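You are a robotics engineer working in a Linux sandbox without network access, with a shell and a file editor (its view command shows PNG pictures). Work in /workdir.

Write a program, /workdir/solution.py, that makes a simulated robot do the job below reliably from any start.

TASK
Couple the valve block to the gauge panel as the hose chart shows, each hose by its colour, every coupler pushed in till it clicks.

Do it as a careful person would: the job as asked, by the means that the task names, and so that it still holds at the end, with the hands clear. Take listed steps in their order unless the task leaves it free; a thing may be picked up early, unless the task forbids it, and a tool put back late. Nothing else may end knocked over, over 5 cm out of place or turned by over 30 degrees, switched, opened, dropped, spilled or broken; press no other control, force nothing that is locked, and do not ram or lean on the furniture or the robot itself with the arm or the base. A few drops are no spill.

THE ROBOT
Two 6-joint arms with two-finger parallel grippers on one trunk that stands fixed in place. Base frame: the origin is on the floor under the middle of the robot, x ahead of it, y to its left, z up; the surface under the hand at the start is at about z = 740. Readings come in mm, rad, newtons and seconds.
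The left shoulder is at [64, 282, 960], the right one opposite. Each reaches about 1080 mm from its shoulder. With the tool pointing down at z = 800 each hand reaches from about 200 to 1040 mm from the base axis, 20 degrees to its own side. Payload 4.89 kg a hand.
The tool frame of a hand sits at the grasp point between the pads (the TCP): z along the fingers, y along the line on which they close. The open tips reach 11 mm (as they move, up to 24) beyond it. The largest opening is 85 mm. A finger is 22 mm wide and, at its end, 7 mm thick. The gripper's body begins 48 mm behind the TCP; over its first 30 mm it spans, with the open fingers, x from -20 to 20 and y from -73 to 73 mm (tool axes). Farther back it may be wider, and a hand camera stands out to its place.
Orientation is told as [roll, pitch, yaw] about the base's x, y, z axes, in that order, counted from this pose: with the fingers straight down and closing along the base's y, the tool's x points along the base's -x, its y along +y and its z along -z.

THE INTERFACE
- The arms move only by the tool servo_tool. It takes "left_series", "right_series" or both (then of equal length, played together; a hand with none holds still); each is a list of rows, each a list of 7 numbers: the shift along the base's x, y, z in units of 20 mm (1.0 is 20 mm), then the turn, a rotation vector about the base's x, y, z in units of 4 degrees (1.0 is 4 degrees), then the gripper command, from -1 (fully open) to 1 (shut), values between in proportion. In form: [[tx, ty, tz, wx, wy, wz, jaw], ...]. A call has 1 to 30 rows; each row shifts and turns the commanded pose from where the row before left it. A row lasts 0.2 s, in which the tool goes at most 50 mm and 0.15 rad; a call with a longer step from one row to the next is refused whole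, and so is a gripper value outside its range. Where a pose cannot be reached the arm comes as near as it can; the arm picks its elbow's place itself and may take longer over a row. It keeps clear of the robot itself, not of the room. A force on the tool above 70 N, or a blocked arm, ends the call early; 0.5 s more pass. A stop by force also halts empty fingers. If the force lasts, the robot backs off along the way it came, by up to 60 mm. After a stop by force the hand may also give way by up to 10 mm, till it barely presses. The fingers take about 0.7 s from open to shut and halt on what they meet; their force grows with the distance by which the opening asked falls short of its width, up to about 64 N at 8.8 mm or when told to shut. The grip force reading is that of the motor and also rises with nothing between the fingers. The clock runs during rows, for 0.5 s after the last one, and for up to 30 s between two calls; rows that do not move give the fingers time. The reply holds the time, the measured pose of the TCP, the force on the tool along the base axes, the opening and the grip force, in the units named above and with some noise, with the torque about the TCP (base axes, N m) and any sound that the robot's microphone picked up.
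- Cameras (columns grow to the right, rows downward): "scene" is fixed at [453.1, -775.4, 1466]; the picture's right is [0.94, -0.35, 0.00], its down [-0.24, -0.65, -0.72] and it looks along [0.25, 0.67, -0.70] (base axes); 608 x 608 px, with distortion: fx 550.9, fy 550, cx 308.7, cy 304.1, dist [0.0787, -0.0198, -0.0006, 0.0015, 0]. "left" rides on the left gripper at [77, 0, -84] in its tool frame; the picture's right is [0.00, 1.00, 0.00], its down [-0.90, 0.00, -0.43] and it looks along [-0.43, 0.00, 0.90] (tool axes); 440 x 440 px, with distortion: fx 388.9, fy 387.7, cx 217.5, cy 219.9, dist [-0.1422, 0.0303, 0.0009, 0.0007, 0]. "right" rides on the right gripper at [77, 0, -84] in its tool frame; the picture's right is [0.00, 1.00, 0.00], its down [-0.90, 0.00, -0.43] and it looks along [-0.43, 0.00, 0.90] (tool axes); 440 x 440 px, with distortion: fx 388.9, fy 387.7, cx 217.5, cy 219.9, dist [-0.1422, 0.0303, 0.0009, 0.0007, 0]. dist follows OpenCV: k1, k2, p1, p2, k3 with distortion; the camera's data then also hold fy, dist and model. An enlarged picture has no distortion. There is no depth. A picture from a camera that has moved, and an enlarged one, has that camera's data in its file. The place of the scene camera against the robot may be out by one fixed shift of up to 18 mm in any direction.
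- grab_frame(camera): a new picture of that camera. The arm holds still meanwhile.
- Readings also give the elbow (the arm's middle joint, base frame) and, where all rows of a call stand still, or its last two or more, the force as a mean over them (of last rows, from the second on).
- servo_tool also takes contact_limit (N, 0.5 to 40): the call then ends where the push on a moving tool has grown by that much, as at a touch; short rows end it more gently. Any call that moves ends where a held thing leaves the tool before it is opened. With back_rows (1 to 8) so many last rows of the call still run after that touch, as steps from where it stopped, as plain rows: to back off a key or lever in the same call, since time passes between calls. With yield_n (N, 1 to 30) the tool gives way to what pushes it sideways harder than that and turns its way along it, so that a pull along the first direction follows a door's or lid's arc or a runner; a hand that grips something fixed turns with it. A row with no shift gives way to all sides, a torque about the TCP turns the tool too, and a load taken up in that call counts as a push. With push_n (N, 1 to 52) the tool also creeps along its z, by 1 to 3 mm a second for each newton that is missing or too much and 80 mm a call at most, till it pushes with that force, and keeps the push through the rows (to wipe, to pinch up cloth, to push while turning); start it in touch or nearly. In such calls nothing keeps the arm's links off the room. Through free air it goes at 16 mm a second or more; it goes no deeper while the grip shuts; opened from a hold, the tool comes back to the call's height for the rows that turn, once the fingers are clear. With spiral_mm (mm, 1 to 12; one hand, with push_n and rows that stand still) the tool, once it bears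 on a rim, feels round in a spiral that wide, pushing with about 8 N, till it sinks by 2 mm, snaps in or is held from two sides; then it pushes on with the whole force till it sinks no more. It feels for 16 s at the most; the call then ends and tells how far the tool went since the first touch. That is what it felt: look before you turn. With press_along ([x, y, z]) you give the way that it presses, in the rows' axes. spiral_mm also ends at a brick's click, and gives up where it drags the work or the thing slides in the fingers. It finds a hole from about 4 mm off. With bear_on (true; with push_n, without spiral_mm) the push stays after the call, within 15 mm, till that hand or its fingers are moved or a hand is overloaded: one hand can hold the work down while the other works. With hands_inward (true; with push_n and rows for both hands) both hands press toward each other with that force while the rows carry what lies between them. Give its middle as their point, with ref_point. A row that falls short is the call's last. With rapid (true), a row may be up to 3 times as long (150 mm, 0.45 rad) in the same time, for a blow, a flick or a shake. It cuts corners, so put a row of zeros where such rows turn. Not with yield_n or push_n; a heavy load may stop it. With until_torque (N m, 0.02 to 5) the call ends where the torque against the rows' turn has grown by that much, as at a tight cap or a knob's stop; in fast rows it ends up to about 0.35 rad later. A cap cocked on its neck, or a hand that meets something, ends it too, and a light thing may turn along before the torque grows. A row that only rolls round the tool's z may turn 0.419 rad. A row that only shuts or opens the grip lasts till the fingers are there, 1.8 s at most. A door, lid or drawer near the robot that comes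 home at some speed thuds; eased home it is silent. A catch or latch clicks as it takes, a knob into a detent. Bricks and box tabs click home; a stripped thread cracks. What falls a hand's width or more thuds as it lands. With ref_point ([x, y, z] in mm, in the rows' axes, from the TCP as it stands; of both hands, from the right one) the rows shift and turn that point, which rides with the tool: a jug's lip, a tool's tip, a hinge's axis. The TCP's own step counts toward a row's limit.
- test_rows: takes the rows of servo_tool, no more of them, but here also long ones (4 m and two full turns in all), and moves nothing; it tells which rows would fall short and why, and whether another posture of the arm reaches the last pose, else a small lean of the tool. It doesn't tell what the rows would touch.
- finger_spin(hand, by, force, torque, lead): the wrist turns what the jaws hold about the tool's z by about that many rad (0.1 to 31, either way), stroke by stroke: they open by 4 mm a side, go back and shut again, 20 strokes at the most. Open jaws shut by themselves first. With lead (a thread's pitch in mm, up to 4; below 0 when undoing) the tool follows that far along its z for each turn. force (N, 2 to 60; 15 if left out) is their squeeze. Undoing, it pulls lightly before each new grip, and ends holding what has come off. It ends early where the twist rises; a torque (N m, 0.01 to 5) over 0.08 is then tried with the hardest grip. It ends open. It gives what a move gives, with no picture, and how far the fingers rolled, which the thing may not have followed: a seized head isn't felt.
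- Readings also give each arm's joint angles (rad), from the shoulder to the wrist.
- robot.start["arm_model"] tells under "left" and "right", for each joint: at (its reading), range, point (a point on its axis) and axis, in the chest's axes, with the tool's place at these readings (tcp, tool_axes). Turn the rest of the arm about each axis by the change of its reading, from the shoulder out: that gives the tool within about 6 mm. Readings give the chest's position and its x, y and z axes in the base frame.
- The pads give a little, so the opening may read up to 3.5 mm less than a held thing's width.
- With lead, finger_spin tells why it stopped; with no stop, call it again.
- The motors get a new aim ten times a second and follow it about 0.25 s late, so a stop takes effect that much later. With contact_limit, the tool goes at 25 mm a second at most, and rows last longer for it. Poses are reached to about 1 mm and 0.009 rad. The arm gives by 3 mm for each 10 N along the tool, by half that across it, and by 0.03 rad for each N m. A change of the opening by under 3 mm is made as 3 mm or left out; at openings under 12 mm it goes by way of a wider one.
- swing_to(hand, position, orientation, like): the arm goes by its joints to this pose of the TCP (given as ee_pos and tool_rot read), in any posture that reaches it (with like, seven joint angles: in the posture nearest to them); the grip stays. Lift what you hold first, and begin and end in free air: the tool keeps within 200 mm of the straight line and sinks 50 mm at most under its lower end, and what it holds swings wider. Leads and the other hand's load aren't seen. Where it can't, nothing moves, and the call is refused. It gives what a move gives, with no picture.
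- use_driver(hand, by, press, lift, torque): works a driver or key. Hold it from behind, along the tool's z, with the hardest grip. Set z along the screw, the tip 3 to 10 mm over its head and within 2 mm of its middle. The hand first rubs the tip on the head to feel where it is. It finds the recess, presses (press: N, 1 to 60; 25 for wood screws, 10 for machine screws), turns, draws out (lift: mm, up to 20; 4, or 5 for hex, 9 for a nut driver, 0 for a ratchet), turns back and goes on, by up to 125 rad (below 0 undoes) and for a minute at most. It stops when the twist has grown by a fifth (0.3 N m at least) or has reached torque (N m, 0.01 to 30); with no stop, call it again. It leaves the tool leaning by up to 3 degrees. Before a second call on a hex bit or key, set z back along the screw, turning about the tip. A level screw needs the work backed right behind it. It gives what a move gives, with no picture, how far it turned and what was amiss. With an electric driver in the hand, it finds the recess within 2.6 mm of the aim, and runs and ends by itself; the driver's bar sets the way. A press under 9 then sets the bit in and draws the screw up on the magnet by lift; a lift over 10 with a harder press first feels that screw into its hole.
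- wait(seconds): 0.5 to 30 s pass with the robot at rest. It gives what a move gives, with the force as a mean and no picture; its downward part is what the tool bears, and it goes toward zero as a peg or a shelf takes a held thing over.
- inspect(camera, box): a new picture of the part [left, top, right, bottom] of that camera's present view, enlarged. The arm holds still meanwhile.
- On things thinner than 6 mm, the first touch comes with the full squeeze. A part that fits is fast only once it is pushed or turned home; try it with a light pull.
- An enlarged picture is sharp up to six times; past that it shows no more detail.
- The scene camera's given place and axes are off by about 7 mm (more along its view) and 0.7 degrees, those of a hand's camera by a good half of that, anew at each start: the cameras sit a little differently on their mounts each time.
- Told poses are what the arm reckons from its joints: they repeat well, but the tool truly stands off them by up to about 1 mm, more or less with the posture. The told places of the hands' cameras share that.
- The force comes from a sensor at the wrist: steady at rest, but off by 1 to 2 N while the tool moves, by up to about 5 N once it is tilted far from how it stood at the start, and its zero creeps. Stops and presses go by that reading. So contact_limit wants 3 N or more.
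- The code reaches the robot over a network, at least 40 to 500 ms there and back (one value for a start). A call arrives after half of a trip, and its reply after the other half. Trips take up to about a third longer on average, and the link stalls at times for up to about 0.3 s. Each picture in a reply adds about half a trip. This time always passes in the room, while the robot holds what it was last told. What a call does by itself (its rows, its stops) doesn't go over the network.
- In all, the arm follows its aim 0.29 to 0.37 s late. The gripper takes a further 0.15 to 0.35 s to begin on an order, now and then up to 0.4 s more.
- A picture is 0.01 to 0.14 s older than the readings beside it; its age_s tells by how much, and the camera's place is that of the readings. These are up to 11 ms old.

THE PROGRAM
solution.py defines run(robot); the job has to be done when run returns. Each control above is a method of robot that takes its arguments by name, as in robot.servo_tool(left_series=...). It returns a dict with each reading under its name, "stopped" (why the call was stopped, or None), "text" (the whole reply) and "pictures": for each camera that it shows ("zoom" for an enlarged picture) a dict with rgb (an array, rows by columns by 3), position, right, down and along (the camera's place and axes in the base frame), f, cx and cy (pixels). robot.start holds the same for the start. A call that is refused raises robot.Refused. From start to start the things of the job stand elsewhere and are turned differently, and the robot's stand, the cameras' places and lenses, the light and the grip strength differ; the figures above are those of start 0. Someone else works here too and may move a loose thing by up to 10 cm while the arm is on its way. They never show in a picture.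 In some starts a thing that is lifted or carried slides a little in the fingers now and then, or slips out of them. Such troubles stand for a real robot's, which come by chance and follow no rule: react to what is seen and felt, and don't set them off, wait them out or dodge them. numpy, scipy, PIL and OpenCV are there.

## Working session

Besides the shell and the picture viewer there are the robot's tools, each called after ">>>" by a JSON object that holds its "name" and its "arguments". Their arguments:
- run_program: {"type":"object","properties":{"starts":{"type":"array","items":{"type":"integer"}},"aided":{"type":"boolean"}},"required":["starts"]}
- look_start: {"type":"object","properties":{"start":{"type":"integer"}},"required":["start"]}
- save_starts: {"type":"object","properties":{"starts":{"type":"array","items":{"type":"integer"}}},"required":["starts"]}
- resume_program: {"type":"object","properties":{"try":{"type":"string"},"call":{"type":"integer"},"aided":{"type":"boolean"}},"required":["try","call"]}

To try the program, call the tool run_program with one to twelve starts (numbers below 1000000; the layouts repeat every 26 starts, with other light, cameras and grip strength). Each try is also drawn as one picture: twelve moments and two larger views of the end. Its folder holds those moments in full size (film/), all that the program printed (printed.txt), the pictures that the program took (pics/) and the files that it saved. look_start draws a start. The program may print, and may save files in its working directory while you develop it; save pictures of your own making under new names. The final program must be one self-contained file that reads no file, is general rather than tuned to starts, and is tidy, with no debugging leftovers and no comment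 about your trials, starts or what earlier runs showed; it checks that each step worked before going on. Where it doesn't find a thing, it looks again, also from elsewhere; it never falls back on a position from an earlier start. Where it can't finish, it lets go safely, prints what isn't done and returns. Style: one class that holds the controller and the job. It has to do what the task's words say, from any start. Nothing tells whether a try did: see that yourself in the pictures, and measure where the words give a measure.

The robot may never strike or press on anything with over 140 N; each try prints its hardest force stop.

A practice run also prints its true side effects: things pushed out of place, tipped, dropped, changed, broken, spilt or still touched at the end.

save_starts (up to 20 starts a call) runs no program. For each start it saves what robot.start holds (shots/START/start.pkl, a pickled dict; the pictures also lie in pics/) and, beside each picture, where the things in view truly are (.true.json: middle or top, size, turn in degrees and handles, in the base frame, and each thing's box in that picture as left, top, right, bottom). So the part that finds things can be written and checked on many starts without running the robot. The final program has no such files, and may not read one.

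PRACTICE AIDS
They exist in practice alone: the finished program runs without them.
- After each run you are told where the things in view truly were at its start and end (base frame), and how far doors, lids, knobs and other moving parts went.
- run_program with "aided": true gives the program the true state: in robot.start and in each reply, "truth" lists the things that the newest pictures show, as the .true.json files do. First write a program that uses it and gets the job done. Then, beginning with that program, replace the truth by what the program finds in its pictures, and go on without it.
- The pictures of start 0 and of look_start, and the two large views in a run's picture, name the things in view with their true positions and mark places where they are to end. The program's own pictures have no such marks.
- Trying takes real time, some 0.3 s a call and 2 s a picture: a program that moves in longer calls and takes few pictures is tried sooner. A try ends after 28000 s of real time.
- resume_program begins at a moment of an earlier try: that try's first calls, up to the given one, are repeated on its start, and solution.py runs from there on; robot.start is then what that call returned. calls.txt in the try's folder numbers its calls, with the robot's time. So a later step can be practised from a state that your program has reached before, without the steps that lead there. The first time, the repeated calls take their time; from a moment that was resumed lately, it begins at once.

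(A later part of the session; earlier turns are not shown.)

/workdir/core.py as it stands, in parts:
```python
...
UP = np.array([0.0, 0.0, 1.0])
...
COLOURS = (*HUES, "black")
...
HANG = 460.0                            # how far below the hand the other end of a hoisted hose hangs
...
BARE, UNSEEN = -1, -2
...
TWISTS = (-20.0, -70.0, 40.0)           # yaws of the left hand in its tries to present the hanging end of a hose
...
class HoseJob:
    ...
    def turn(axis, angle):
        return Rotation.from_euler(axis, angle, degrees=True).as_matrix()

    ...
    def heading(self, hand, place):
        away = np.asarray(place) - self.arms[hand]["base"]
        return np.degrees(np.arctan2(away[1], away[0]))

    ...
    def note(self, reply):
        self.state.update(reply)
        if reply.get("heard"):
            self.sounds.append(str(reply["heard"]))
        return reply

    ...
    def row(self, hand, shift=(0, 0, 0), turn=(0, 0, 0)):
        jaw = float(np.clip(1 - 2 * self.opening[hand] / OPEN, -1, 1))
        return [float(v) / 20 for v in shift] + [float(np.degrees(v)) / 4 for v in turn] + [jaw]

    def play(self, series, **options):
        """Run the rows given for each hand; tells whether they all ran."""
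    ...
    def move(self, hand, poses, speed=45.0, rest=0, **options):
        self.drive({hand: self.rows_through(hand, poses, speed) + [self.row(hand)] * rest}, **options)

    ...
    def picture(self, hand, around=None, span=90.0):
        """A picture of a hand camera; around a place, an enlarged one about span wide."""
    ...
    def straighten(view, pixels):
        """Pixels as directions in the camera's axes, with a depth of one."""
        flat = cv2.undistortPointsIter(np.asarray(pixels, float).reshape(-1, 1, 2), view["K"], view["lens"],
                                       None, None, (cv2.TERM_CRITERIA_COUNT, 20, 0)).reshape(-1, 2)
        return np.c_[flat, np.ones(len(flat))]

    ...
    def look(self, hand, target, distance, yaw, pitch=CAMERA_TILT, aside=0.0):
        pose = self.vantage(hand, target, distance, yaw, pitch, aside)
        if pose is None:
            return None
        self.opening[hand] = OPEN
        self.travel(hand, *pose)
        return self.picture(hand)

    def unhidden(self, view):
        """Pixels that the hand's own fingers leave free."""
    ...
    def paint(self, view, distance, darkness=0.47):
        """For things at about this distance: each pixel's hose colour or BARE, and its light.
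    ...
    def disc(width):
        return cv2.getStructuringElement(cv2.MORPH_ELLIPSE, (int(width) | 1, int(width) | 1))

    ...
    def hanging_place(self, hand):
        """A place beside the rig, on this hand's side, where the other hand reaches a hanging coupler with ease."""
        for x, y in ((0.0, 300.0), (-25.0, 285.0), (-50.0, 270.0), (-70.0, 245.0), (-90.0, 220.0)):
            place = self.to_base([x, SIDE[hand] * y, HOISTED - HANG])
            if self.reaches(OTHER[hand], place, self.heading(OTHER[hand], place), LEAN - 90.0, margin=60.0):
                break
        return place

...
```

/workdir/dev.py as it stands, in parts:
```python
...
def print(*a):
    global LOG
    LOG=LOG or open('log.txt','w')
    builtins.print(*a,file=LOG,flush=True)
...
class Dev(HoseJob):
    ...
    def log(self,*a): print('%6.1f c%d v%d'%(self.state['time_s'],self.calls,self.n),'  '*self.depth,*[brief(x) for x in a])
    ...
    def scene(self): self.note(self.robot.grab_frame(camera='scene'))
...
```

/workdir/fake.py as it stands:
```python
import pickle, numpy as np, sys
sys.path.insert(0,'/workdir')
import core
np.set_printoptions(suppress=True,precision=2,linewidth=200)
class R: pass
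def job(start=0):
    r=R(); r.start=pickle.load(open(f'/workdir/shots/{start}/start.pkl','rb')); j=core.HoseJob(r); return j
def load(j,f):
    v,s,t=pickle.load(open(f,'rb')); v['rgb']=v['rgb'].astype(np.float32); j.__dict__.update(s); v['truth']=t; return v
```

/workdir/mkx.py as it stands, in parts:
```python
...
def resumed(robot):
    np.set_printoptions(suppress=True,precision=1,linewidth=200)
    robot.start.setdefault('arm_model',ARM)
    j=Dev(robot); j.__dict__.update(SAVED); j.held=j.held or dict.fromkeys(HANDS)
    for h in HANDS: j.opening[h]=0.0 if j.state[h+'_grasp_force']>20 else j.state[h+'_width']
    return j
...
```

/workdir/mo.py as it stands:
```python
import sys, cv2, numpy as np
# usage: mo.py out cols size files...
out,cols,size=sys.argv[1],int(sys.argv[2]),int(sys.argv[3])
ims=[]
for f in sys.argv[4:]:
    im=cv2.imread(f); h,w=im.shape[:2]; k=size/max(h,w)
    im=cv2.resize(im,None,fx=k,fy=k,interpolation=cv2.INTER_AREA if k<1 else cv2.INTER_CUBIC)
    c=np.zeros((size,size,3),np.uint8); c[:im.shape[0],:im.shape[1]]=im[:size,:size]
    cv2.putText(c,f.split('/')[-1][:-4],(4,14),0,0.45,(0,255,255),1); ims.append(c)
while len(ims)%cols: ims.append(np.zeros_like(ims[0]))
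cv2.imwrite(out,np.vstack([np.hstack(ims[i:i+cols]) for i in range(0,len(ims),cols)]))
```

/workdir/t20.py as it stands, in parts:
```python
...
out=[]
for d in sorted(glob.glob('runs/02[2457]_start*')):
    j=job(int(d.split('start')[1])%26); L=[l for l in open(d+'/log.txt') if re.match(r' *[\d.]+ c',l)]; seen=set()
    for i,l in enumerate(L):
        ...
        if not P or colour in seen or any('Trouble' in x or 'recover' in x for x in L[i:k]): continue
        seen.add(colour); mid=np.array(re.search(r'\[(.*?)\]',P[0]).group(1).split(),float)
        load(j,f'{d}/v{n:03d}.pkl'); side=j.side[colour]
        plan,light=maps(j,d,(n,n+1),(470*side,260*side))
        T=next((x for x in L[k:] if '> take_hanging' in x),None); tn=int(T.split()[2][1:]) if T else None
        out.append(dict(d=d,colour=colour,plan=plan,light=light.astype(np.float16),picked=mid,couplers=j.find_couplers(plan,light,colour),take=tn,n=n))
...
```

View /workdir/v/a.png

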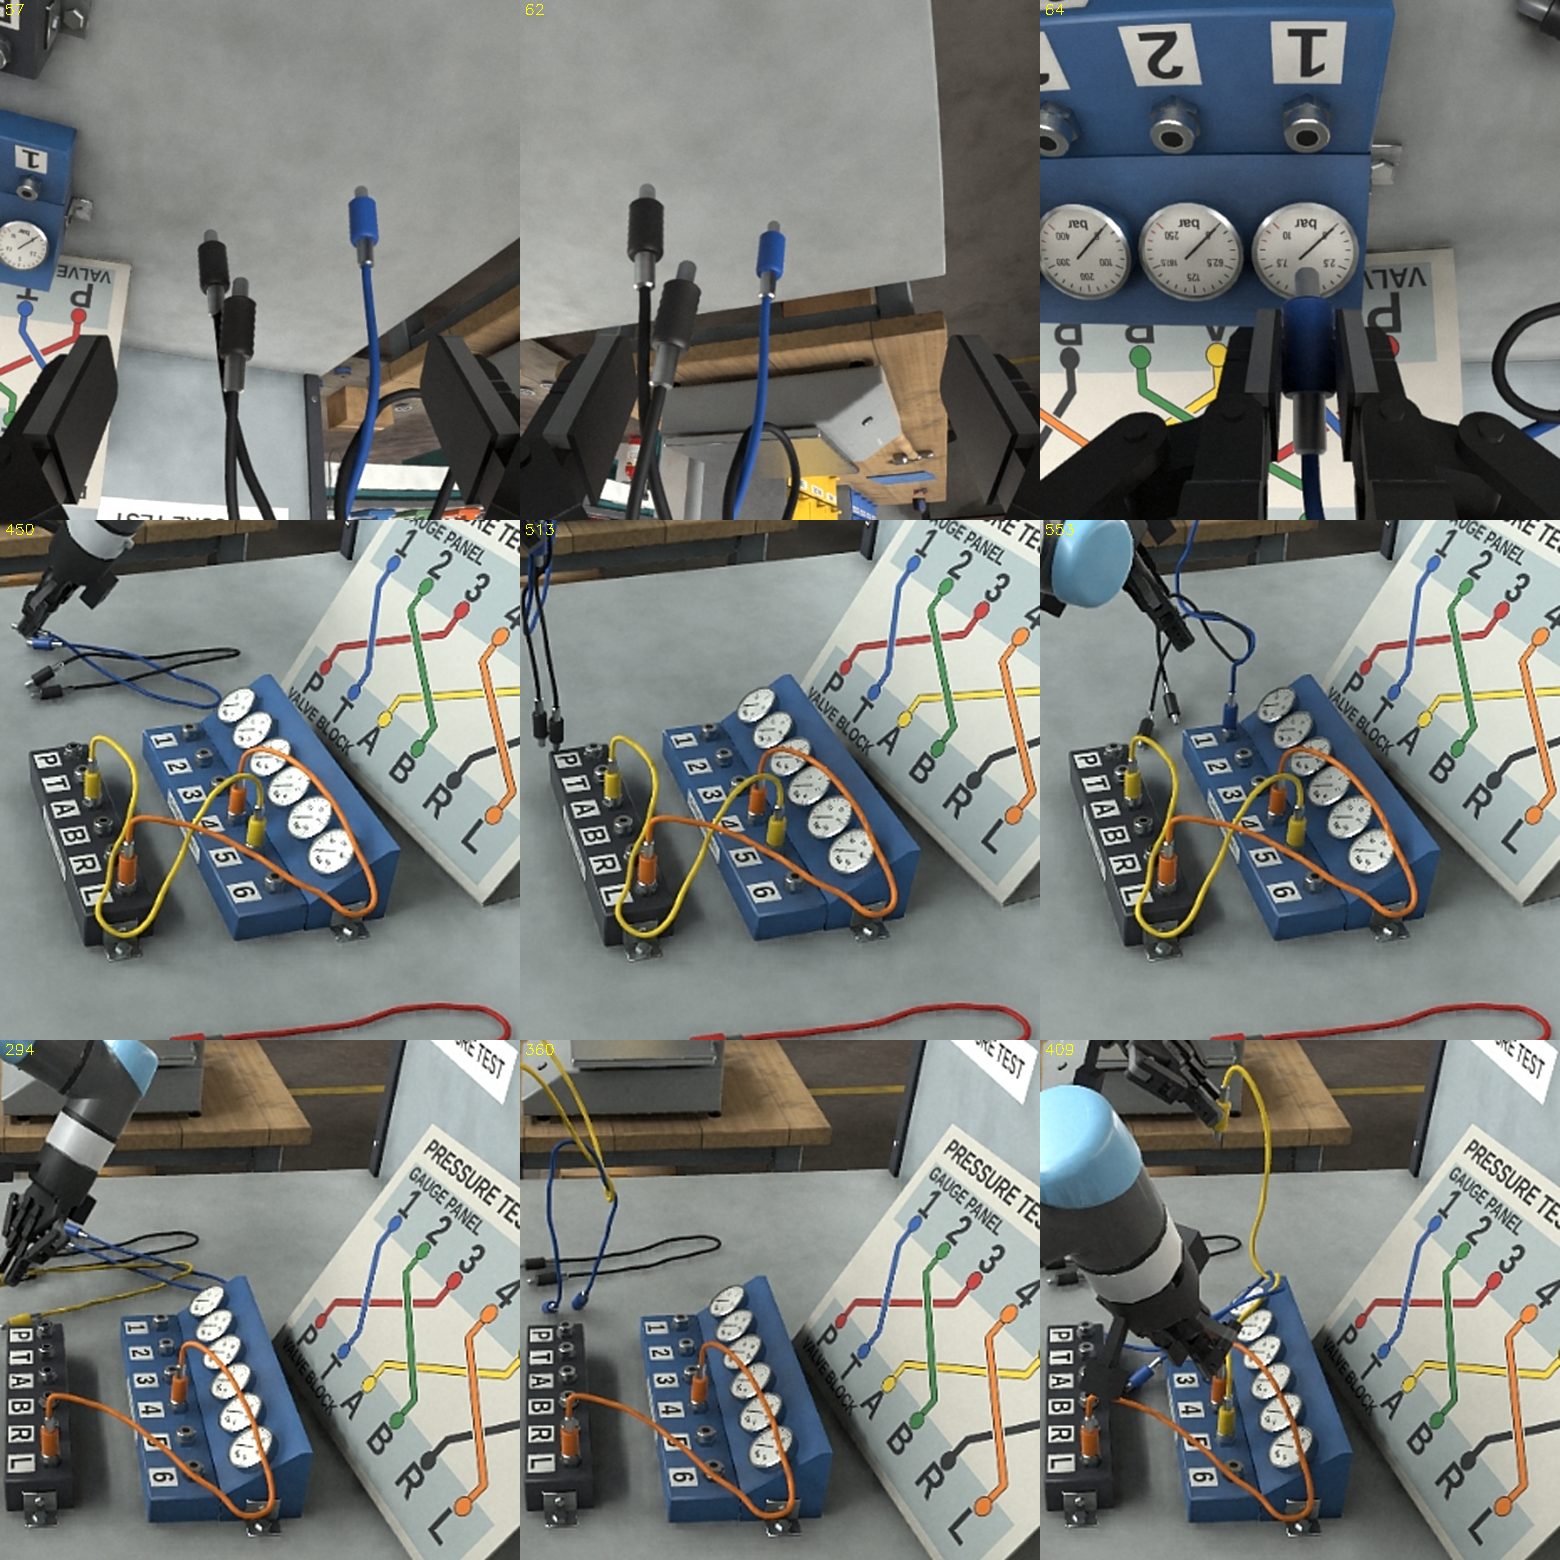

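```bash
cd /workdir && cat > t23.py <<'EOF'
# rider detection on all hanging views
from fake import *
from core import *
import glob,re
def sleeves(j,view,colour,distance):
    scale,(painted,light)=view["K"][0,0]/distance,j.paint(view,distance)
    mask=painted==COLOURS.index(colour)
    if colour=="black": mask|=(painted==BARE)&(light<np.log(0.63))
    mask=cv2.morphologyEx((mask&j.unhidden(view)).astype(np.uint8),cv2.MORPH_CLOSE,j.disc(2.5*scale))
    count,_,boxes,middles=cv2.connectedComponentsWithStats(cv2.morphologyEx(mask,cv2.MORPH_OPEN,j.disc(10*scale)))
    out=[]
    for p in range(1,count):
        if 10<boxes[p,2:4].min()/scale and 14<boxes[p,2:4].max()/scale<60:
            r=j.straighten(view,middles[p])[0]@view['axes']; out.append((r/np.linalg.norm(r),boxes[p,2:4]/view['K'][0,0]))
    return out
N=0
for d in sorted(glob.glob('runs/02[2457]_start*')):
    j=job(int(d.split('start')[1])%26); L=[l for l in open(d+'/log.txt') if re.match(r' *[\d.]+ c',l)]
    for i,l in enumerate(L):
        if '> take_hanging' not in l: continue
        n=int(l.split()[2][1:]); guess=np.array(re.search(r'\[(.*?)\]',l).group(1).split(),float)
        k=next((k for k in range(i+1,len(L)) if 'work_on' in L[k] or 'recover' in L[k]),len(L)-1); m=int(L[k].split()[2][1:])
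        V=[v for v in (load(j,f'{d}/v{x:03d}.pkl') for x in range(n,m)) if v['lens'].any()][:2]
        if len(V)<2: continue
        N+=1; own=[h['colour'] for h in j.held.values() if h][0]
        for c in COLOURS:
            if c==own or c in j.standing.values(): continue
            for (a,sa),(b,sb) in itertools.product(*[sleeves(j,v,c,260.) for v in V]):
                rg,miss=np.linalg.lstsq(np.c_[a,-b],V[1]['origin']-V[0]['origin'],rcond=None)[:2]
                p=V[0]['origin']+rg[0]*a; off=np.hypot(*(p-guess)[:2]); z=p[2]-740
                if len(miss) and miss[0]<100 and off<150 and z>30: print(d[5:],n,own,c,'miss %.1f off %d z %d'%(miss[0]**.5,off,z),(sa*rg[0]).round(),(sb*rg[1]).round(),flush=True)
print(N)
EOF
time python t23.py
```

```text
022_start27 25 orange black miss 0.8 off 121 z 193 [21. 25.] [62. 35.]
022_start27 25 orange black miss 5.8 off 39 z 220 [16. 18.] [27. 21.]
022_start27 46 yellow black miss 9.9 off 49 z 217 [14. 18.] [45. 27.]
022_start27 50 yellow black miss 9.5 off 19 z 253 [ 9. 16.] [17. 14.]
022_start27 54 yellow black miss 4.1 off 15 z 253 [ 8. 11.] [14. 12.]
022_start27 58 yellow black miss 9.4 off 20 z 252 [12. 28.] [14. 13.]
022_start27 74 yellow black miss 10.0 off 41 z 218 [20. 13.] [43. 25.]
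022_start27 115 red black miss 0.8 off 23 z 262 [13. 23.] [20. 15.]
022_start27 119 red black miss 0.6 off 25 z 261 [12. 23.] [20. 15.]
022_start27 123 red black miss 9.9 off 77 z 240 [19. 33.] [29. 34.]
022_start27 123 red black miss 1.2 off 22 z 261 [12. 21.] [20. 15.]
022_start27 127 red black miss 0.1 off 22 z 261 [13. 23.] [20. 15.]
022_start27 131 red black miss 0.0 off 22 z 261 [14. 23.] [20. 15.]
022_start27 135 red black miss 0.5 off 21 z 260 [13. 22.] [20. 15.]
022_start27 139 red black miss 0.7 off 24 z 261 [12. 21.] [19. 15.]
022_start27 143 red black miss 1.4 off 25 z 262 [12. 22.] [19. 14.]
022_start27 147 red black miss 0.4 off 23 z 262 [12. 21.] [20. 15.]
022_start27 151 red black miss 1.3 off 22 z 262 [13. 21.] [20. 15.]
022_start27 155 red black miss 1.0 off 24 z 261 [13. 23.] [19. 15.]
022_start27 159 red black miss 0.7 off 21 z 261 [13. 22.] [20. 15.]
022_start27 190 black red miss 1.9 off 140 z 230 [6. 5.] [7. 5.]
022_start27 190 black yellow miss 9.8 off 125 z 198 [10.  8.] [10.  7.]
022_start27 196 black red miss 1.5 off 131 z 220 [7. 6.] [8. 6.]
022_start28 38 red black miss 2.9 off 79 z 242 [59. 37.] [13. 23.]
022_start30 25 yellow orange miss 0.1 off 63 z 254 [35. 29.] [20. 31.]
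022_start30 25 yellow blue miss 6.7 off 116 z 220 [10. 10.] [7. 6.]
022_start30 29 yellow orange miss 2.5 off 64 z 254 [34. 29.] [21. 37.]
022_start30 29 yellow blue miss 7.5 off 116 z 221 [11. 10.] [8. 6.]
022_start30 29 yellow black miss 8.4 off 113 z 163 [10. 13.] [15. 11.]
022_start30 29 yellow black miss 4.1 off 113 z 169 [ 9. 12.] [14.  9.]
022_start30 42 orange black miss 1.7 off 84 z 238 [60. 42.] [24. 23.]
022_start30 46 orange black miss 1.9 off 114 z 162 [ 9. 12.] [18. 10.]
022_start30 54 orange black miss 3.8 off 113 z 162 [10. 14.] [16. 10.]
022_start30 58 orange black miss 5.0 off 114 z 165 [11. 15.] [17. 10.]
022_start30 66 orange black miss 1.4 off 113 z 162 [10. 12.] [17. 10.]
022_start30 90 orange black miss 4.4 off 113 z 164 [10. 15.] [16. 10.]
022_start30 105 black orange miss 5.9 off 74 z 103 [12. 21.] [17. 13.]
022_start30 105 black orange miss 3.5 off 61 z 252 [37. 30.] [20. 27.]
022_start30 144 blue orange miss 1.6 off 60 z 252 [37. 30.] [21. 30.]
022_start31 26 orange black miss 4.3 off 106 z 236 [50. 39.] [21. 18.]
022_start31 58 yellow blue miss 2.9 off 111 z 215 [ 7. 11.] [7. 8.]
022_start31 58 yellow blue miss 6.4 off 113 z 222 [ 6. 10.] [12.  6.]
022_start31 65 yellow blue miss 2.6 off 109 z 212 [ 8. 11.] [14.  7.]
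022_start31 80 yellow blue miss 9.1 off 49 z 59 [22. 17.] [18. 17.]
022_start33 25 orange black miss 2.7 off 84 z 242 [51. 35.] [20. 22.]
022_start33 38 yellow blue miss 6.3 off 25 z 74 [19. 17.] [21. 15.]
022_start33 42 yellow blue miss 6.0 off 25 z 75 [20. 17.] [20. 15.]
022_start33 50 yellow blue miss 6.6 off 26 z 73 [19. 18.] [19. 14.]
022_start33 54 yellow blue miss 6.1 off 26 z 73 [20. 17.] [18. 14.]
022_start33 58 yellow blue miss 6.0 off 26 z 74 [19. 17.] [21. 15.]
022_start33 62 yellow blue miss 5.8 off 26 z 74 [19. 18.] [18. 14.]
022_start33 66 yellow blue miss 6.2 off 25 z 74 [19. 17.] [21. 15.]
022_start33 70 yellow blue miss 5.9 off 25 z 74 [20. 17.] [21. 15.]
022_start33 78 yellow blue miss 6.2 off 26 z 74 [18. 17.] [19. 14.]
022_start33 82 yellow blue miss 6.2 off 26 z 74 [19. 18.] [21. 15.]
022_start33 86 yellow blue miss 5.4 off 24 z 75 [20. 17.] [20. 14.]
022_start33 90 yellow blue miss 5.9 off 25 z 74 [19. 18.] [21. 15.]
022_start33 105 red black miss 2.6 off 89 z 241 [50. 36.] [27. 22.]
022_start33 118 green black miss 4.2 off 82 z 243 [58. 35.] [23. 22.]
022_start35 42 orange black miss 3.8 off 13 z 224 [35. 43.] [25. 18.]
022_start35 42 orange black miss 9.0 off 24 z 245 [10. 36.] [21. 15.]
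022_start35 50 orange black miss 6.2 off 11 z 223 [34. 43.] [25. 18.]
022_start35 58 orange black miss 8.2 off 110 z 205 [61. 60.] [41. 41.]
022_start35 58 orange black miss 5.9 off 8 z 224 [42. 41.] [24. 18.]
022_start35 62 orange black miss 8.3 off 147 z 190 [66. 54.] [37. 28.]
022_start35 66 orange black miss 5.4 off 11 z 223 [34. 43.] [24. 18.]
022_start35 70 orange black miss 8.4 off 145 z 189 [65. 54.] [37. 29.]
022_start35 74 orange black miss 4.7 off 10 z 224 [32. 42.] [24. 19.]
022_start35 78 orange black miss 5.8 off 12 z 223 [35. 43.] [25. 18.]
022_start35 82 orange black miss 6.2 off 112 z 200 [44. 56.] [34. 34.]
022_start35 82 orange black miss 9.0 off 11 z 220 [31. 39.] [25. 18.]
022_start35 94 orange black miss 3.1 off 10 z 226 [34. 50.] [24. 18.]
022_start35 118 red orange miss 1.2 off 52 z 113 [12. 16.] [17. 16.]
022_start35 122 red orange miss 2.2 off 52 z 114 [12. 16.] [16. 16.]
022_start35 126 red orange miss 7.7 off 78 z 117 [12. 14.] [16. 18.]
022_start35 130 red orange miss 1.2 off 53 z 114 [12. 15.] [16. 16.]
022_start35 134 red orange miss 0.9 off 53 z 114 [12. 15.] [17. 17.]
022_start35 138 red orange miss 7.9 off 79 z 118 [12. 14.] [16. 18.]
022_start35 142 red orange miss 1.0 off 52 z 114 [12. 16.] [16. 16.]
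022_start35 146 red orange miss 7.6 off 78 z 117 [13. 14.] [16. 18.]
022_start35 150 red orange miss 8.0 off 77 z 117 [13. 14.] [16. 18.]
022_start35 154 red orange miss 7.0 off 77 z 117 [12. 14.] [16. 18.]
022_start35 158 red orange miss 1.3 off 52 z 114 [12. 15.] [17. 17.]
022_start35 162 red orange miss 8.8 off 78 z 117 [13. 14.] [15. 18.]
022_start35 166 red orange miss 1.7 off 52 z 114 [12. 16.] [17. 16.]
022_start35 170 red orange miss 7.6 off 77 z 116 [13. 14.] [16. 18.]
022_start35 174 red orange miss 8.0 off 79 z 118 [12. 14.] [16. 18.]
022_start36 25 orange black miss 0.3 off 98 z 235 [45. 37.] [29. 23.]
022_start36 25 orange black miss 8.7 off 61 z 253 [15. 10.] [24. 19.]
022_start38 25 orange black miss 9.4 off 79 z 255 [7. 9.] [21. 14.]
022_start38 25 orange black miss 2.9 off 70 z 265 [12.  9.] [22. 15.]
022_start38 25 orange black miss 2.6 off 103 z 273 [9. 7.] [10.  8.]
022_start38 29 orange black miss 7.6 off 79 z 257 [5. 7.] [21. 14.]
022_start38 29 orange black miss 9.6 off 110 z 267 [4. 5.] [10.  7.]
022_start38 29 orange black miss 4.1 off 70 z 266 [12. 11.] [22. 15.]
022_start38 29 orange black miss 1.3 off 102 z 274 [9. 8.] [11.  8.]
022_start38 33 orange black miss 9.4 off 82 z 256 [6. 8.] [20. 14.]
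022_start38 33 orange black miss 4.4 off 70 z 267 [12. 16.] [21. 15.]
022_start38 33 orange black miss 1.5 off 103 z 274 [ 9. 12.] [11.  8.]
022_start38 37 orange black miss 8.8 off 78 z 255 [6. 8.] [21. 14.]
022_start38 37 orange black miss 5.4 off 67 z 266 [12. 16.] [22. 15.]
022_start38 37 orange black miss 0.7 off 100 z 274 [ 9. 12.] [11.  8.]
022_start38 41 orange black miss 7.7 off 80 z 256 [6. 9.] [20. 14.]
022_start38 41 orange black miss 9.6 off 111 z 267 [5. 6.] [10.  7.]
022_start38 41 orange black miss 4.8 off 70 z 266 [12. 11.] [21. 15.]
022_start38 41 orange black miss 0.7 off 103 z 274 [9. 8.] [11.  8.]
022_start38 41 orange black miss 6.5 off 119 z 278 [7. 7.] [7. 3.]
022_start38 45 orange black miss 7.8 off 77 z 256 [7. 9.] [21. 15.]
022_start38 45 orange black miss 9.8 off 108 z 266 [5. 7.] [10.  8.]
022_start38 45 orange black miss 3.9 off 68 z 265 [11.  9.] [22. 16.]
022_start38 45 orange black miss 1.4 off 101 z 273 [8. 7.] [11.  8.]
022_start38 45 orange black miss 7.1 off 118 z 277 [7. 5.] [8. 3.]
022_start38 49 orange black miss 8.8 off 81 z 256 [5. 8.] [20. 14.]
022_start38 49 orange black miss 5.2 off 70 z 267 [12. 16.] [21. 15.]
022_start38 49 orange black miss 0.8 off 102 z 275 [ 9. 12.] [11.  8.]
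022_start38 53 orange black miss 8.5 off 79 z 255 [5. 8.] [20. 14.]
022_start38 53 orange black miss 5.4 off 68 z 267 [12. 16.] [22. 15.]
022_start38 53 orange black miss 0.6 off 102 z 274 [ 9. 12.] [11.  8.]
022_start38 57 orange black miss 5.4 off 82 z 258 [7. 8.] [20. 14.]
022_start38 57 orange black miss 7.2 off 112 z 268 [5. 6.] [10.  7.]
022_start38 57 orange black miss 8.5 off 73 z 270 [12. 15.] [21. 14.]
022_start38 57 orange black miss 2.7 off 104 z 276 [ 9. 11.] [11.  8.]
022_start38 57 orange black miss 3.1 off 119 z 280 [7. 9.] [7. 3.]
022_start38 61 orange black miss 7.3 off 80 z 257 [6. 9.] [20. 14.]
022_start38 61 orange black miss 9.3 off 111 z 267 [4. 6.] [10.  7.]
022_start38 61 orange black miss 4.2 off 71 z 266 [11. 10.] [21. 15.]
022_start38 61 orange black miss 1.1 off 104 z 274 [8. 7.] [10.  8.]
022_start38 65 orange black miss 8.7 off 82 z 256 [6. 8.] [20. 14.]
022_start38 65 orange black miss 5.0 off 71 z 267 [12. 16.] [21. 15.]
022_start38 65 orange black miss 1.0 off 103 z 274 [ 9. 12.] [11.  8.]
022_start38 69 orange black miss 9.4 off 72 z 253 [7. 9.] [22. 15.]
022_start38 69 orange black miss 3.0 off 65 z 264 [11.  8.] [22. 15.]
022_start38 69 orange black miss 2.5 off 99 z 272 [8. 6.] [11.  8.]
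022_start38 73 orange black miss 6.9 off 79 z 256 [6. 9.] [20. 14.]
022_start38 73 orange black miss 8.9 off 110 z 267 [4. 6.] [10.  7.]
022_start38 73 orange black miss 5.0 off 70 z 266 [11. 10.] [21. 14.]
022_start38 73 orange black miss 0.4 off 103 z 274 [8. 7.] [11.  8.]
022_start38 73 orange black miss 6.2 off 119 z 278 [7. 6.] [7. 3.]
022_start38 77 orange black miss 7.3 off 77 z 256 [6. 8.] [21. 15.]
022_start38 77 orange black miss 9.4 off 109 z 267 [4. 6.] [10.  8.]
022_start38 77 orange black miss 4.4 off 69 z 266 [11.  9.] [22. 15.]
022_start38 77 orange black miss 1.0 off 102 z 273 [8. 7.] [11.  8.]
022_start38 81 orange black miss 9.1 off 79 z 255 [6. 9.] [21. 14.]
022_start38 81 orange black miss 3.2 off 70 z 265 [12. 10.] [22. 15.]
022_start38 81 orange black miss 2.4 off 103 z 273 [8. 8.] [11.  8.]
022_start38 92 yellow orange miss 2.0 off 69 z 252 [29. 26.] [14. 13.]
022_start38 92 yellow blue miss 5.6 off 108 z 222 [11. 11.] [6. 5.]
022_start38 105 black orange miss 3.2 off 68 z 253 [28. 26.] [15. 14.]
022_start38 118 red orange miss 8.7 off 80 z 164 [ 9. 12.] [12.  8.]
022_start38 122 red orange miss 8.7 off 80 z 163 [ 9. 12.] [12.  8.]
022_start38 126 red orange miss 8.2 off 80 z 164 [ 9. 12.] [12.  8.]
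022_start38 130 red orange miss 9.3 off 80 z 163 [ 9. 12.] [12.  8.]
022_start38 134 red orange miss 8.2 off 81 z 165 [ 9. 12.] [12.  8.]
022_start38 138 red orange miss 8.9 off 81 z 164 [ 9. 12.] [12.  8.]
022_start38 142 red orange miss 8.5 off 81 z 165 [ 9. 12.] [12.  8.]
022_start38 146 red orange miss 9.1 off 80 z 162 [ 9. 12.] [12.  8.]
022_start38 150 red orange miss 8.6 off 82 z 166 [ 8. 12.] [12.  8.]
022_start38 154 red orange miss 8.3 off 82 z 166 [ 9. 12.] [12.  8.]
022_start38 158 red orange miss 8.7 off 80 z 163 [ 9. 12.] [12.  8.]
022_start38 162 red orange miss 7.9 off 81 z 165 [ 9. 12.] [11.  8.]
022_start38 166 red orange miss 8.5 off 79 z 163 [ 9. 12.] [12.  8.]
022_start38 170 red orange miss 8.6 off 82 z 166 [ 9. 12.] [12.  8.]
022_start38 174 red orange miss 8.2 off 77 z 161 [ 9. 13.] [12.  9.]
022_start38 185 blue orange miss 5.4 off 67 z 253 [29. 26.] [14. 13.]
022_start39 25 yellow orange miss 8.6 off 64 z 251 [29. 25.] [11. 10.]
022_start39 25 yellow black miss 1.5 off 25 z 68 [15. 21.] [26. 23.]
022_start39 38 red orange miss 0.0 off 55 z 186 [19. 31.] [23. 31.]
022_start39 38 red black miss 10.0 off 52 z 214 [15. 14.] [32. 24.]
022_start39 56 black orange miss 9.9 off 109 z 216 [19. 27.] [19. 34.]
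022_start39 56 black blue miss 8.2 off 127 z 191 [13. 34.] [8. 7.]
022_start39 103 black blue miss 2.2 off 123 z 178 [13. 38.] [10.  8.]
022_start39 109 black blue miss 3.0 off 122 z 177 [13. 38.] [10.  8.]
022_start39 132 black orange miss 3.6 off 66 z 252 [27. 24.] [12. 11.]
022_start39 176 orange black miss 7.4 off 78 z 86 [18. 20.] [33. 28.]
022_start39 203 blue orange miss 9.4 off 61 z 248 [29. 24.] [12. 10.]
022_start39 216 green black miss 8.8 off 88 z 239 [60. 38.] [16. 23.]
022_start41 25 orange black miss 2.3 off 104 z 235 [49. 37.] [27. 21.]
022_start41 38 red black miss 5.2 off 102 z 237 [60. 36.] [30. 24.]
022_start41 53 black blue miss 9.8 off 115 z 225 [7. 9.] [7. 7.]
022_start41 66 yellow blue miss 9.8 off 129 z 186 [17. 32.] [9. 8.]
022_start44 25 orange black miss 4.8 off 80 z 238 [47. 33.] [18. 22.]
022_start44 38 yellow blue miss 3.6 off 112 z 213 [ 8. 12.] [8. 6.]
022_start47 42 yellow black miss 8.9 off 105 z 230 [46. 37.] [32. 24.]
022_start47 46 yellow black miss 9.1 off 104 z 230 [49. 39.] [32. 24.]
022_start47 50 yellow black miss 8.9 off 106 z 230 [49. 41.] [32. 24.]
022_start47 54 yellow black miss 8.7 off 106 z 230 [48. 39.] [32. 24.]
022_start47 58 yellow black miss 7.0 off 107 z 229 [48. 41.] [32. 25.]
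022_start47 70 yellow black miss 8.5 off 104 z 229 [48. 38.] [31. 24.]
022_start47 74 yellow black miss 8.6 off 103 z 230 [49. 40.] [31. 24.]
022_start47 78 yellow black miss 8.2 off 104 z 231 [50. 40.] [31. 25.]
022_start47 86 yellow black miss 7.7 off 102 z 231 [49. 37.] [30. 25.]
022_start47 90 yellow black miss 9.6 off 102 z 231 [49. 39.] [31. 24.]
022_start47 101 red black miss 0.9 off 104 z 231 [50. 40.] [23. 18.]
024_start26 57 blue black miss 7.7 off 28 z 55 [15. 21.] [28. 21.]
024_start27 43 yellow blue miss 9.7 off 115 z 53 [19. 26.] [23. 17.]
024_start27 66 yellow black miss 6.5 off 134 z 248 [48. 77.] [35. 26.]
024_start29 25 orange red miss 7.8 off 10 z 56 [15. 23.] [23. 19.]
024_start29 73 green red miss 8.3 off 10 z 55 [15. 22.] [23. 19.]
024_start30 41 orange black miss 0.3 off 135 z 195 [27. 27.] [62. 36.]
024_start30 41 orange black miss 5.3 off 68 z 221 [21. 21.] [18. 16.]
024_start31 43 yellow black miss 9.8 off 42 z 48 [17. 27.] [31. 22.]
024_start32 25 orange black miss 9.4 off 93 z 247 [45. 40.] [24. 19.]
024_start32 41 yellow blue miss 7.7 off 115 z 219 [13. 10.] [ 9. 11.]
024_start32 41 yellow black miss 5.5 off 78 z 279 [16. 12.] [23.  9.]
024_start33 25 orange black miss 8.6 off 81 z 253 [45. 38.] [13. 21.]
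024_start35 57 black blue miss 8.8 off 117 z 219 [12. 12.] [8. 6.]
024_start38 41 yellow black miss 9.8 off 122 z 235 [ 8. 11.] [14. 11.]
024_start38 57 black blue miss 9.5 off 121 z 233 [7. 9.] [8. 5.]
024_start39 25 yellow black miss 1.8 off 28 z 70 [14. 18.] [25. 22.]
024_start39 41 black orange miss 8.3 off 62 z 260 [29. 22.] [11. 11.]
024_start41 25 yellow orange miss 8.7 off 69 z 262 [31. 28.] [16. 19.]
024_start47 48 yellow black miss 9.8 off 118 z 237 [50. 46.] [32. 25.]
025_start26 25 yellow orange miss 9.0 off 70 z 264 [33. 30.] [18. 23.]
025_start31 25 orange red miss 8.1 off 30 z 53 [17. 21.] [19. 19.]
025_start31 41 yellow blue miss 3.6 off 42 z 65 [22. 14.] [18. 16.]
025_start31 41 yellow blue miss 3.7 off 112 z 227 [11. 10.] [8. 6.]
025_start31 41 yellow blue miss 4.7 off 114 z 232 [11.  9.] [6. 5.]
025_start33 41 yellow black miss 4.1 off 72 z 256 [14. 12.] [12. 11.]
025_start33 59 green black miss 9.0 off 77 z 261 [45. 60.] [12. 20.]
025_start35 41 orange black miss 9.7 off 117 z 58 [21. 25.] [54. 33.]
025_start35 57 black blue miss 9.9 off 117 z 220 [12. 11.] [7. 6.]
025_start37 25 yellow orange miss 8.4 off 73 z 262 [21. 23.] [12. 11.]
025_start38 41 yellow blue miss 6.8 off 121 z 233 [ 8. 10.] [7. 5.]
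025_start38 41 yellow black miss 1.4 off 105 z 192 [ 9. 13.] [11.  8.]
025_start40 25 black blue miss 9.0 off 107 z 226 [13. 11.] [11.  9.]
025_start42 64 yellow black miss 8.4 off 54 z 54 [18. 29.] [30. 26.]
025_start42 64 yellow black miss 4.6 off 86 z 283 [9. 8.] [16.  8.]
025_start43 25 orange black miss 6.2 off 96 z 253 [48. 40.] [29. 22.]
025_start45 41 yellow black miss 5.9 off 103 z 177 [10. 13.] [24. 17.]
025_start45 41 yellow black miss 1.4 off 124 z 234 [ 7. 10.] [ 7. 10.]
025_start45 57 blue black miss 3.2 off 114 z 200 [ 8. 10.] [10. 15.]
025_start45 57 blue black miss 2.7 off 121 z 233 [10. 17.] [23. 12.]
025_start45 82 red black miss 3.9 off 103 z 205 [11. 14.] [11. 15.]
025_start45 82 red black miss 5.6 off 123 z 232 [ 8. 11.] [ 7. 10.]
025_start45 89 red black miss 0.8 off 109 z 216 [ 9. 13.] [ 9. 14.]
025_start45 89 red black miss 9.0 off 130 z 239 [7. 9.] [6. 9.]
025_start45 114 red black miss 3.5 off 116 z 224 [10. 12.] [29. 14.]
025_start45 121 red black miss 7.8 off 114 z 221 [ 8. 12.] [ 9. 12.]
025_start45 121 red black miss 1.3 off 134 z 243 [6. 9.] [5. 8.]
025_start45 121 red black miss 5.3 off 129 z 238 [6. 9.] [18. 10.]
025_start45 128 red black miss 5.4 off 100 z 200 [12. 16.] [13. 18.]
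025_start45 128 red black miss 5.7 off 121 z 230 [ 9. 12.] [ 9. 12.]
025_start47 48 yellow black miss 8.9 off 118 z 236 [49. 43.] [33. 24.]
027_start46 25 yellow orange miss 6.0 off 70 z 260 [31. 27.] [15. 15.]
027_start46 41 orange red miss 9.3 off 19 z 58 [15. 21.] [21. 18.]
027_start46 41 orange black miss 7.0 off 98 z 242 [30. 39.] [29. 22.]
027_start46 57 green red miss 6.1 off 21 z 56 [14. 21.] [20. 18.]
027_start46 57 green black miss 7.8 off 149 z 187 [32. 32.] [30. 34.]
027_start48 59 orange red miss 3.9 off 4 z 235 [28. 36.] [19. 33.]
027_start49 25 yellow orange miss 8.0 off 69 z 266 [30. 28.] [19. 29.]
027_start49 41 orange black miss 0.5 off 101 z 258 [29. 68.] [28. 22.]
027_start49 48 orange black miss 0.8 off 144 z 248 [53. 77.] [34. 26.]
027_start49 57 orange black miss 8.4 off 92 z 258 [25. 54.] [28. 21.]
027_start49 57 orange black miss 7.7 off 101 z 240 [13. 18.] [24. 28.]
027_start49 57 orange black miss 7.1 off 55 z 250 [11. 16.] [24. 19.]
027_start49 57 orange black miss 2.6 off 11 z 282 [13. 32.] [14. 10.]
027_start50 41 yellow blue miss 6.3 off 118 z 223 [ 9. 10.] [8. 5.]
027_start50 57 black blue miss 7.3 off 117 z 220 [10. 11.] [9. 6.]
027_start50 57 black blue miss 0.2 off 118 z 222 [10. 10.] [8. 6.]
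027_start52 25 yellow orange miss 2.3 off 70 z 260 [35. 30.] [18. 21.]
027_start52 57 blue black miss 3.8 off 19 z 267 [10. 16.] [13. 41.]
027_start52 57 blue black miss 5.5 off 55 z 253 [15. 17.] [18. 58.]
027_start52 73 red black miss 10.0 off 98 z 238 [44. 42.] [30. 24.]
027_start53 25 orange black miss 3.2 off 98 z 213 [22. 23.] [33. 25.]
027_start53 64 yellow black miss 0.6 off 133 z 241 [47. 44.] [34. 25.]
027_start54 25 yellow orange miss 4.9 off 85 z 268 [19. 20.] [20. 16.]
027_start54 25 yellow blue miss 9.4 off 109 z 228 [12.  9.] [8. 6.]
027_start54 25 yellow black miss 8.8 off 149 z 240 [15. 41.] [34. 37.]
027_start54 41 orange black miss 5.5 off 67 z 218 [19. 21.] [29. 21.]
027_start54 78 blue black miss 4.0 off 82 z 30 [29. 30.] [53. 40.]
027_start55 25 orange red miss 9.4 off 11 z 57 [14. 23.] [22. 19.]
027_start55 75 green red miss 8.9 off 10 z 54 [15. 23.] [23. 19.]
027_start56 41 orange black miss 8.3 off 147 z 191 [37. 32.] [63. 37.]
027_start57 25 orange red miss 9.2 off 35 z 53 [17. 21.] [19. 19.]
027_start57 41 yellow blue miss 1.1 off 38 z 35 [17. 23.] [18. 25.]
027_start57 41 yellow blue miss 0.3 off 29 z 218 [16. 29.] [19. 33.]
027_start57 41 yellow black miss 1.2 off 59 z 67 [16. 26.] [19. 19.]
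027_start58 41 yellow blue miss 6.3 off 118 z 220 [14. 11.] [ 9. 11.]
027_start58 57 black blue miss 9.4 off 125 z 237 [10.  9.] [8. 9.]
506
real	1m4.765s
user	0m54.891s
sys	0m6.465s
```

```bash
cd /workdir && sed -n 147,155p runs/027_start57/calls.txt | cut -c1-200; sed -n 241,247p runs/027_start52/calls.txt | cut -c1-200; ls runs/027_start57/s0*.pkl | head -8; ls runs/027_start52/s0*.pkl | head -12; cat exp.py; tail -3 runs/027_start57/calls.txt
```

```text
147 292.9 s servo_tool
148 294.7 s servo_tool
149 294.9 s grab_frame
150 325.5 s servo_tool
151 328.1 s servo_tool
152 331.0 s servo_tool
153 335.9 s servo_tool
154 336.3 s grab_frame
155 336.7 s inspect
241 450.8 s servo_tool
242 450.9 s grab_frame
243 481.2 s servo_tool
244 484.6 s servo_tool
245 487.3 s servo_tool
246 492.1 s servo_tool
247 492.2 s grab_frame
runs/027_start57/s0043.pkl
runs/027_start57/s0061.pkl
runs/027_start57/s0082.pkl
runs/027_start57/s0105.pkl
runs/027_start57/s0127.pkl
runs/027_start57/s0149.pkl
runs/027_start57/s0170.pkl
runs/027_start57/s0194.pkl
runs/027_start52/s0044.pkl
runs/027_start52/s0064.pkl
runs/027_start52/s0085.pkl
runs/027_start52/s0105.pkl
runs/027_start52/s0128.pkl
runs/027_start52/s0151.pkl
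runs/027_start52/s0172.pkl
runs/027_start52/s0195.pkl
runs/027_start52/s0219.pkl
runs/027_start52/s0242.pkl
runs/027_start52/s0263.pkl
runs/027_start52/s0287.pkl
def run(robot):
    j=resumed(robot); j.balks=Counter({(1,2):2}); j.blocked={(1,2)}
    f=j.set_jaws
    def sj(h,o):
        w=f(h,o); j.log('jaws',h,o,w,j.point(h,(HEEL+TOE)/2)-j.port_place((1,2),h),np.array(j.angles(h)),j.force(h))
        if o in (0.0,AJAR) and not j.held[h] and j.depth==2: j.picture(h)
        return w
    j.set_jaws=sj
    try: j.connect('red',6); j.park('left'); j.park('right')
    except Exception: print(traceback.format_exc())
    j.scene(); j.log('END')
828 2071.8 s servo_tool
829 2075.5 s servo_tool
830 2075.8 s grab_frame
```

```bash
cd /workdir && cat > exp.py <<'EOF'
def run(robot):
    j=resumed(robot); hand='left'; held=j.held[hand]
    def weigh(tag):
        for _ in range(3):
            r=j.note(robot.wait(seconds=2.0)); j.log(tag,str({k:v for k,v in r.items() if k.startswith('left') and ('force' in k or 'moment' in k)}))
    try:
        yaw,pitch=TWISTS[0],np.clip(held['lean']-60.,-45.,-30.); end=j.hanging_place(hand)
        top=end+j.turn('z',yaw)@[held['lean']-105.,0,HANG]; held['hoists']=1
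        j.scene(); weigh('high')
        j.look('right',end,300.,j.heading('right',end),-30.)
        j.move(hand,[(top,yaw,pitch)],speed=15.); j.picture('right'); j.scene(); weigh('top')
        for amp in (30.,60.,100.):
            rows=[j.row(hand,amp*UP),j.row(hand),j.row(hand,-amp*UP),j.row(hand)]*6
            j.play({hand:rows},rapid=True); j.log('shaken',amp,j.state['left_width']); j.picture('right'); j.scene(); weigh('after')
    except Exception: print(traceback.format_exc())
    j.scene(); j.log('END')
EOF
python mkx.py runs/027_start57/s0149.pkl exp.py
```

```text
(no output)
```

>>> {"name": "resume_program", "arguments": {"try": "027_start57", "call": 151}}

```text
start 57: the program ran to its end; ended at 400 s after 31 calls; force stops 0; side effects: th yellow a is still touched; picture: runs/028_start57/film.png
truly, at the start (base frame, mm): red test hose middle [854.0, -459.0, 745.0]; red coupler middle [740.0, -351.0, 748.0], turned -129.0 degrees; red coupler middle [725.0, -388.0, 748.0], turned -129.0 degrees; blue test hose middle [852.0, 302.0, 747.0]; blue coupler middle [746.0, 412.0, 748.0], turned -133.0 degrees; blue coupler middle [722.0, 380.0, 748.0], turned -129.0 degrees; yellow test hose middle [796.0, 256.0, 746.0]; yellow coupler middle [652.0, 207.0, 748.0], turned -64.0 degrees; yellow coupler middle [669.0, 171.0, 748.0], turned -64.0 degrees; green test hose middle [797.0, -431.0, 744.0]; green coupler middle [645.0, -442.0, 748.0], turned -78.0 degrees; green coupler middle [652.0, -483.0, 748.0], turned -80.0 degrees; black test hose middle [812.0, 357.0, 743.0]; black coupler middle [661.0, 326.0, 748.0], turned -72.0 degrees; black coupler middle [675.0, 289.0, 748.0], turned -72.0 degrees; orange test hose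 middle [907.0, -298.0, 743.0]
truly, at the end (base frame, mm): red test hose middle [854.0, -459.0, 745.0]; red coupler middle [740.0, -351.0, 748.0], turned -129.0 degrees; red coupler middle [725.0, -388.0, 748.0], turned -129.0 degrees; blue test hose middle [684.0, 278.0, 1000.0]; blue coupler middle [724.0, 266.0, 953.0], turned 102.0 degrees; blue coupler middle [674.0, 294.0, 778.0], turned -150.0 degrees; yellow test hose middle [673.0, 275.0, 1153.0]; yellow coupler middle [647.0, 289.0, 1344.0], turned -110.0 degrees; yellow coupler middle [659.0, 268.0, 878.0], turned 18.0 degrees; green test hose middle [797.0, -431.0, 744.0]; green coupler middle [645.0, -442.0, 748.0], turned -78.0 degrees; green coupler middle [652.0, -483.0, 748.0], turned -80.0 degrees; black test hose middle [814.0, 343.0, 743.0]; black coupler middle [661.0, 320.0, 748.0], turned -79.0 degrees; black coupler middle [677.0, 277.0, 748.0], turned -75.0 degrees; orange test hose middle [828.0, -167.0, 841.0]
```

```bash
cd /workdir && cut -c1-230 runs/028_start57/log.txt; ls runs/028_start57/pics; python mo.py v/a.png 4 400 runs/028_start57/pics/*.png; python mkx.py runs/027_start52/s0242.pkl exp.py
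```

```text
 331.4 c2 v0  high {'left_ft_force': [-1.1, -1.1, -2.4], 'left_mean force': [-1.06, -1.22, -2.41], 'left_moment': [0.13, -0.12, 0.14], 'left_grasp_force': 62.1}
 334.1 c3 v0  high {'left_ft_force': [-1.2, -1.2, -2.5], 'left_mean force': [-1.09, -1.26, -2.47], 'left_moment': [0.12, -0.15, 0.15], 'left_grasp_force': 62.8}
 336.9 c4 v0  high {'left_ft_force': [-1.2, -1.4, -2.5], 'left_mean force': [-1.1, -1.26, -2.52], 'left_moment': [0.14, -0.15, 0.16], 'left_grasp_force': 62.6}
 348.7 c10 v2  top {'left_ft_force': [-0.9, -0.2, -1.3], 'left_mean force': [-0.8, -0.26, -1.23], 'left_moment': [0.05, -0.02, 0.03], 'left_grasp_force': 62.8}
 351.5 c11 v2  top {'left_ft_force': [-0.6, -0.3, -1.2], 'left_mean force': [-0.73, -0.26, -1.23], 'left_moment': [0.06, 0.0, 0.03], 'left_grasp_force': 62.7}
 354.3 c12 v2  top {'left_ft_force': [-0.9, -0.4, -1.1], 'left_mean force': [-0.74, -0.26, -1.23], 'left_moment': [0.08, -0.02, 0.04], 'left_grasp_force': 63.1}
 360.1 c13 v2  shaken 30.0 16.0
 363.7 c16 v3  after {'left_ft_force': [-0.3, -1.2, -2.0], 'left_mean force': [-0.13, -1.21, -1.98], 'left_moment': [0.17, 0.01, 0.09], 'left_grasp_force': 62.3}
 366.6 c17 v3  after {'left_ft_force': [-0.2, -1.3, -2.0], 'left_mean force': [-0.1, -1.22, -1.97], 'left_moment': [0.18, 0.02, 0.09], 'left_grasp_force': 62.9}
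 369.3 c18 v3  after {'left_ft_force': [0.0, -1.2, -1.9], 'left_mean force': [-0.13, -1.26, -1.95], 'left_moment': [0.18, 0.04, 0.09], 'left_grasp_force': 62.7}
 375.1 c19 v3  shaken 60.0 16.0
 378.8 c22 v4  after {'left_ft_force': [-0.4, -0.9, -1.6], 'left_mean force': [-0.46, -0.98, -1.41], 'left_moment': [0.15, 0.01, 0.07], 'left_grasp_force': 62.7}
 381.6 c23 v4  after {'left_ft_force': [-0.4, -1.0, -1.5], 'left_mean force': [-0.5, -0.96, -1.4], 'left_moment': [0.15, 0.03, 0.07], 'left_grasp_force': 62.7}
 384.4 c24 v4  after {'left_ft_force': [-0.5, -1.0, -1.4], 'left_mean force': [-0.53, -0.97, -1.4], 'left_moment': [0.15, 0.01, 0.07], 'left_grasp_force': 62.8}
 390.4 c25 v4  shaken 100.0 16.0
 394.1 c28 v5  after {'left_ft_force': [-1.4, -0.9, -1.5], 'left_mean force': [-1.29, -0.74, -1.55], 'left_moment': [0.13, -0.09, 0.09], 'left_grasp_force': 62.5}
 396.9 c29 v5  after {'left_ft_force': [-1.3, -0.7, -1.7], 'left_mean force': [-1.29, -0.69, -1.52], 'left_moment': [0.1, -0.09, 0.07], 'left_grasp_force': 62.5}
 399.6 c30 v5  after {'left_ft_force': [-1.2, -0.8, -1.8], 'left_mean force': [-1.29, -0.68, -1.56], 'left_moment': [0.11, -0.09, 0.08], 'left_grasp_force': 63.0}
 399.6 c31 v5  END
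183_scene.json
183_scene.png
188_right.json
188_right.png
190_right.json
190_right.png
191_scene.json
191_scene.png
196_right.json
196_right.png
197_scene.json
197_scene.png
202_right.json
202_right.png
203_scene.json
203_scene.png
208_right.json
208_right.png
209_scene.json
209_scene.png
213_scene.json
213_scene.png
```

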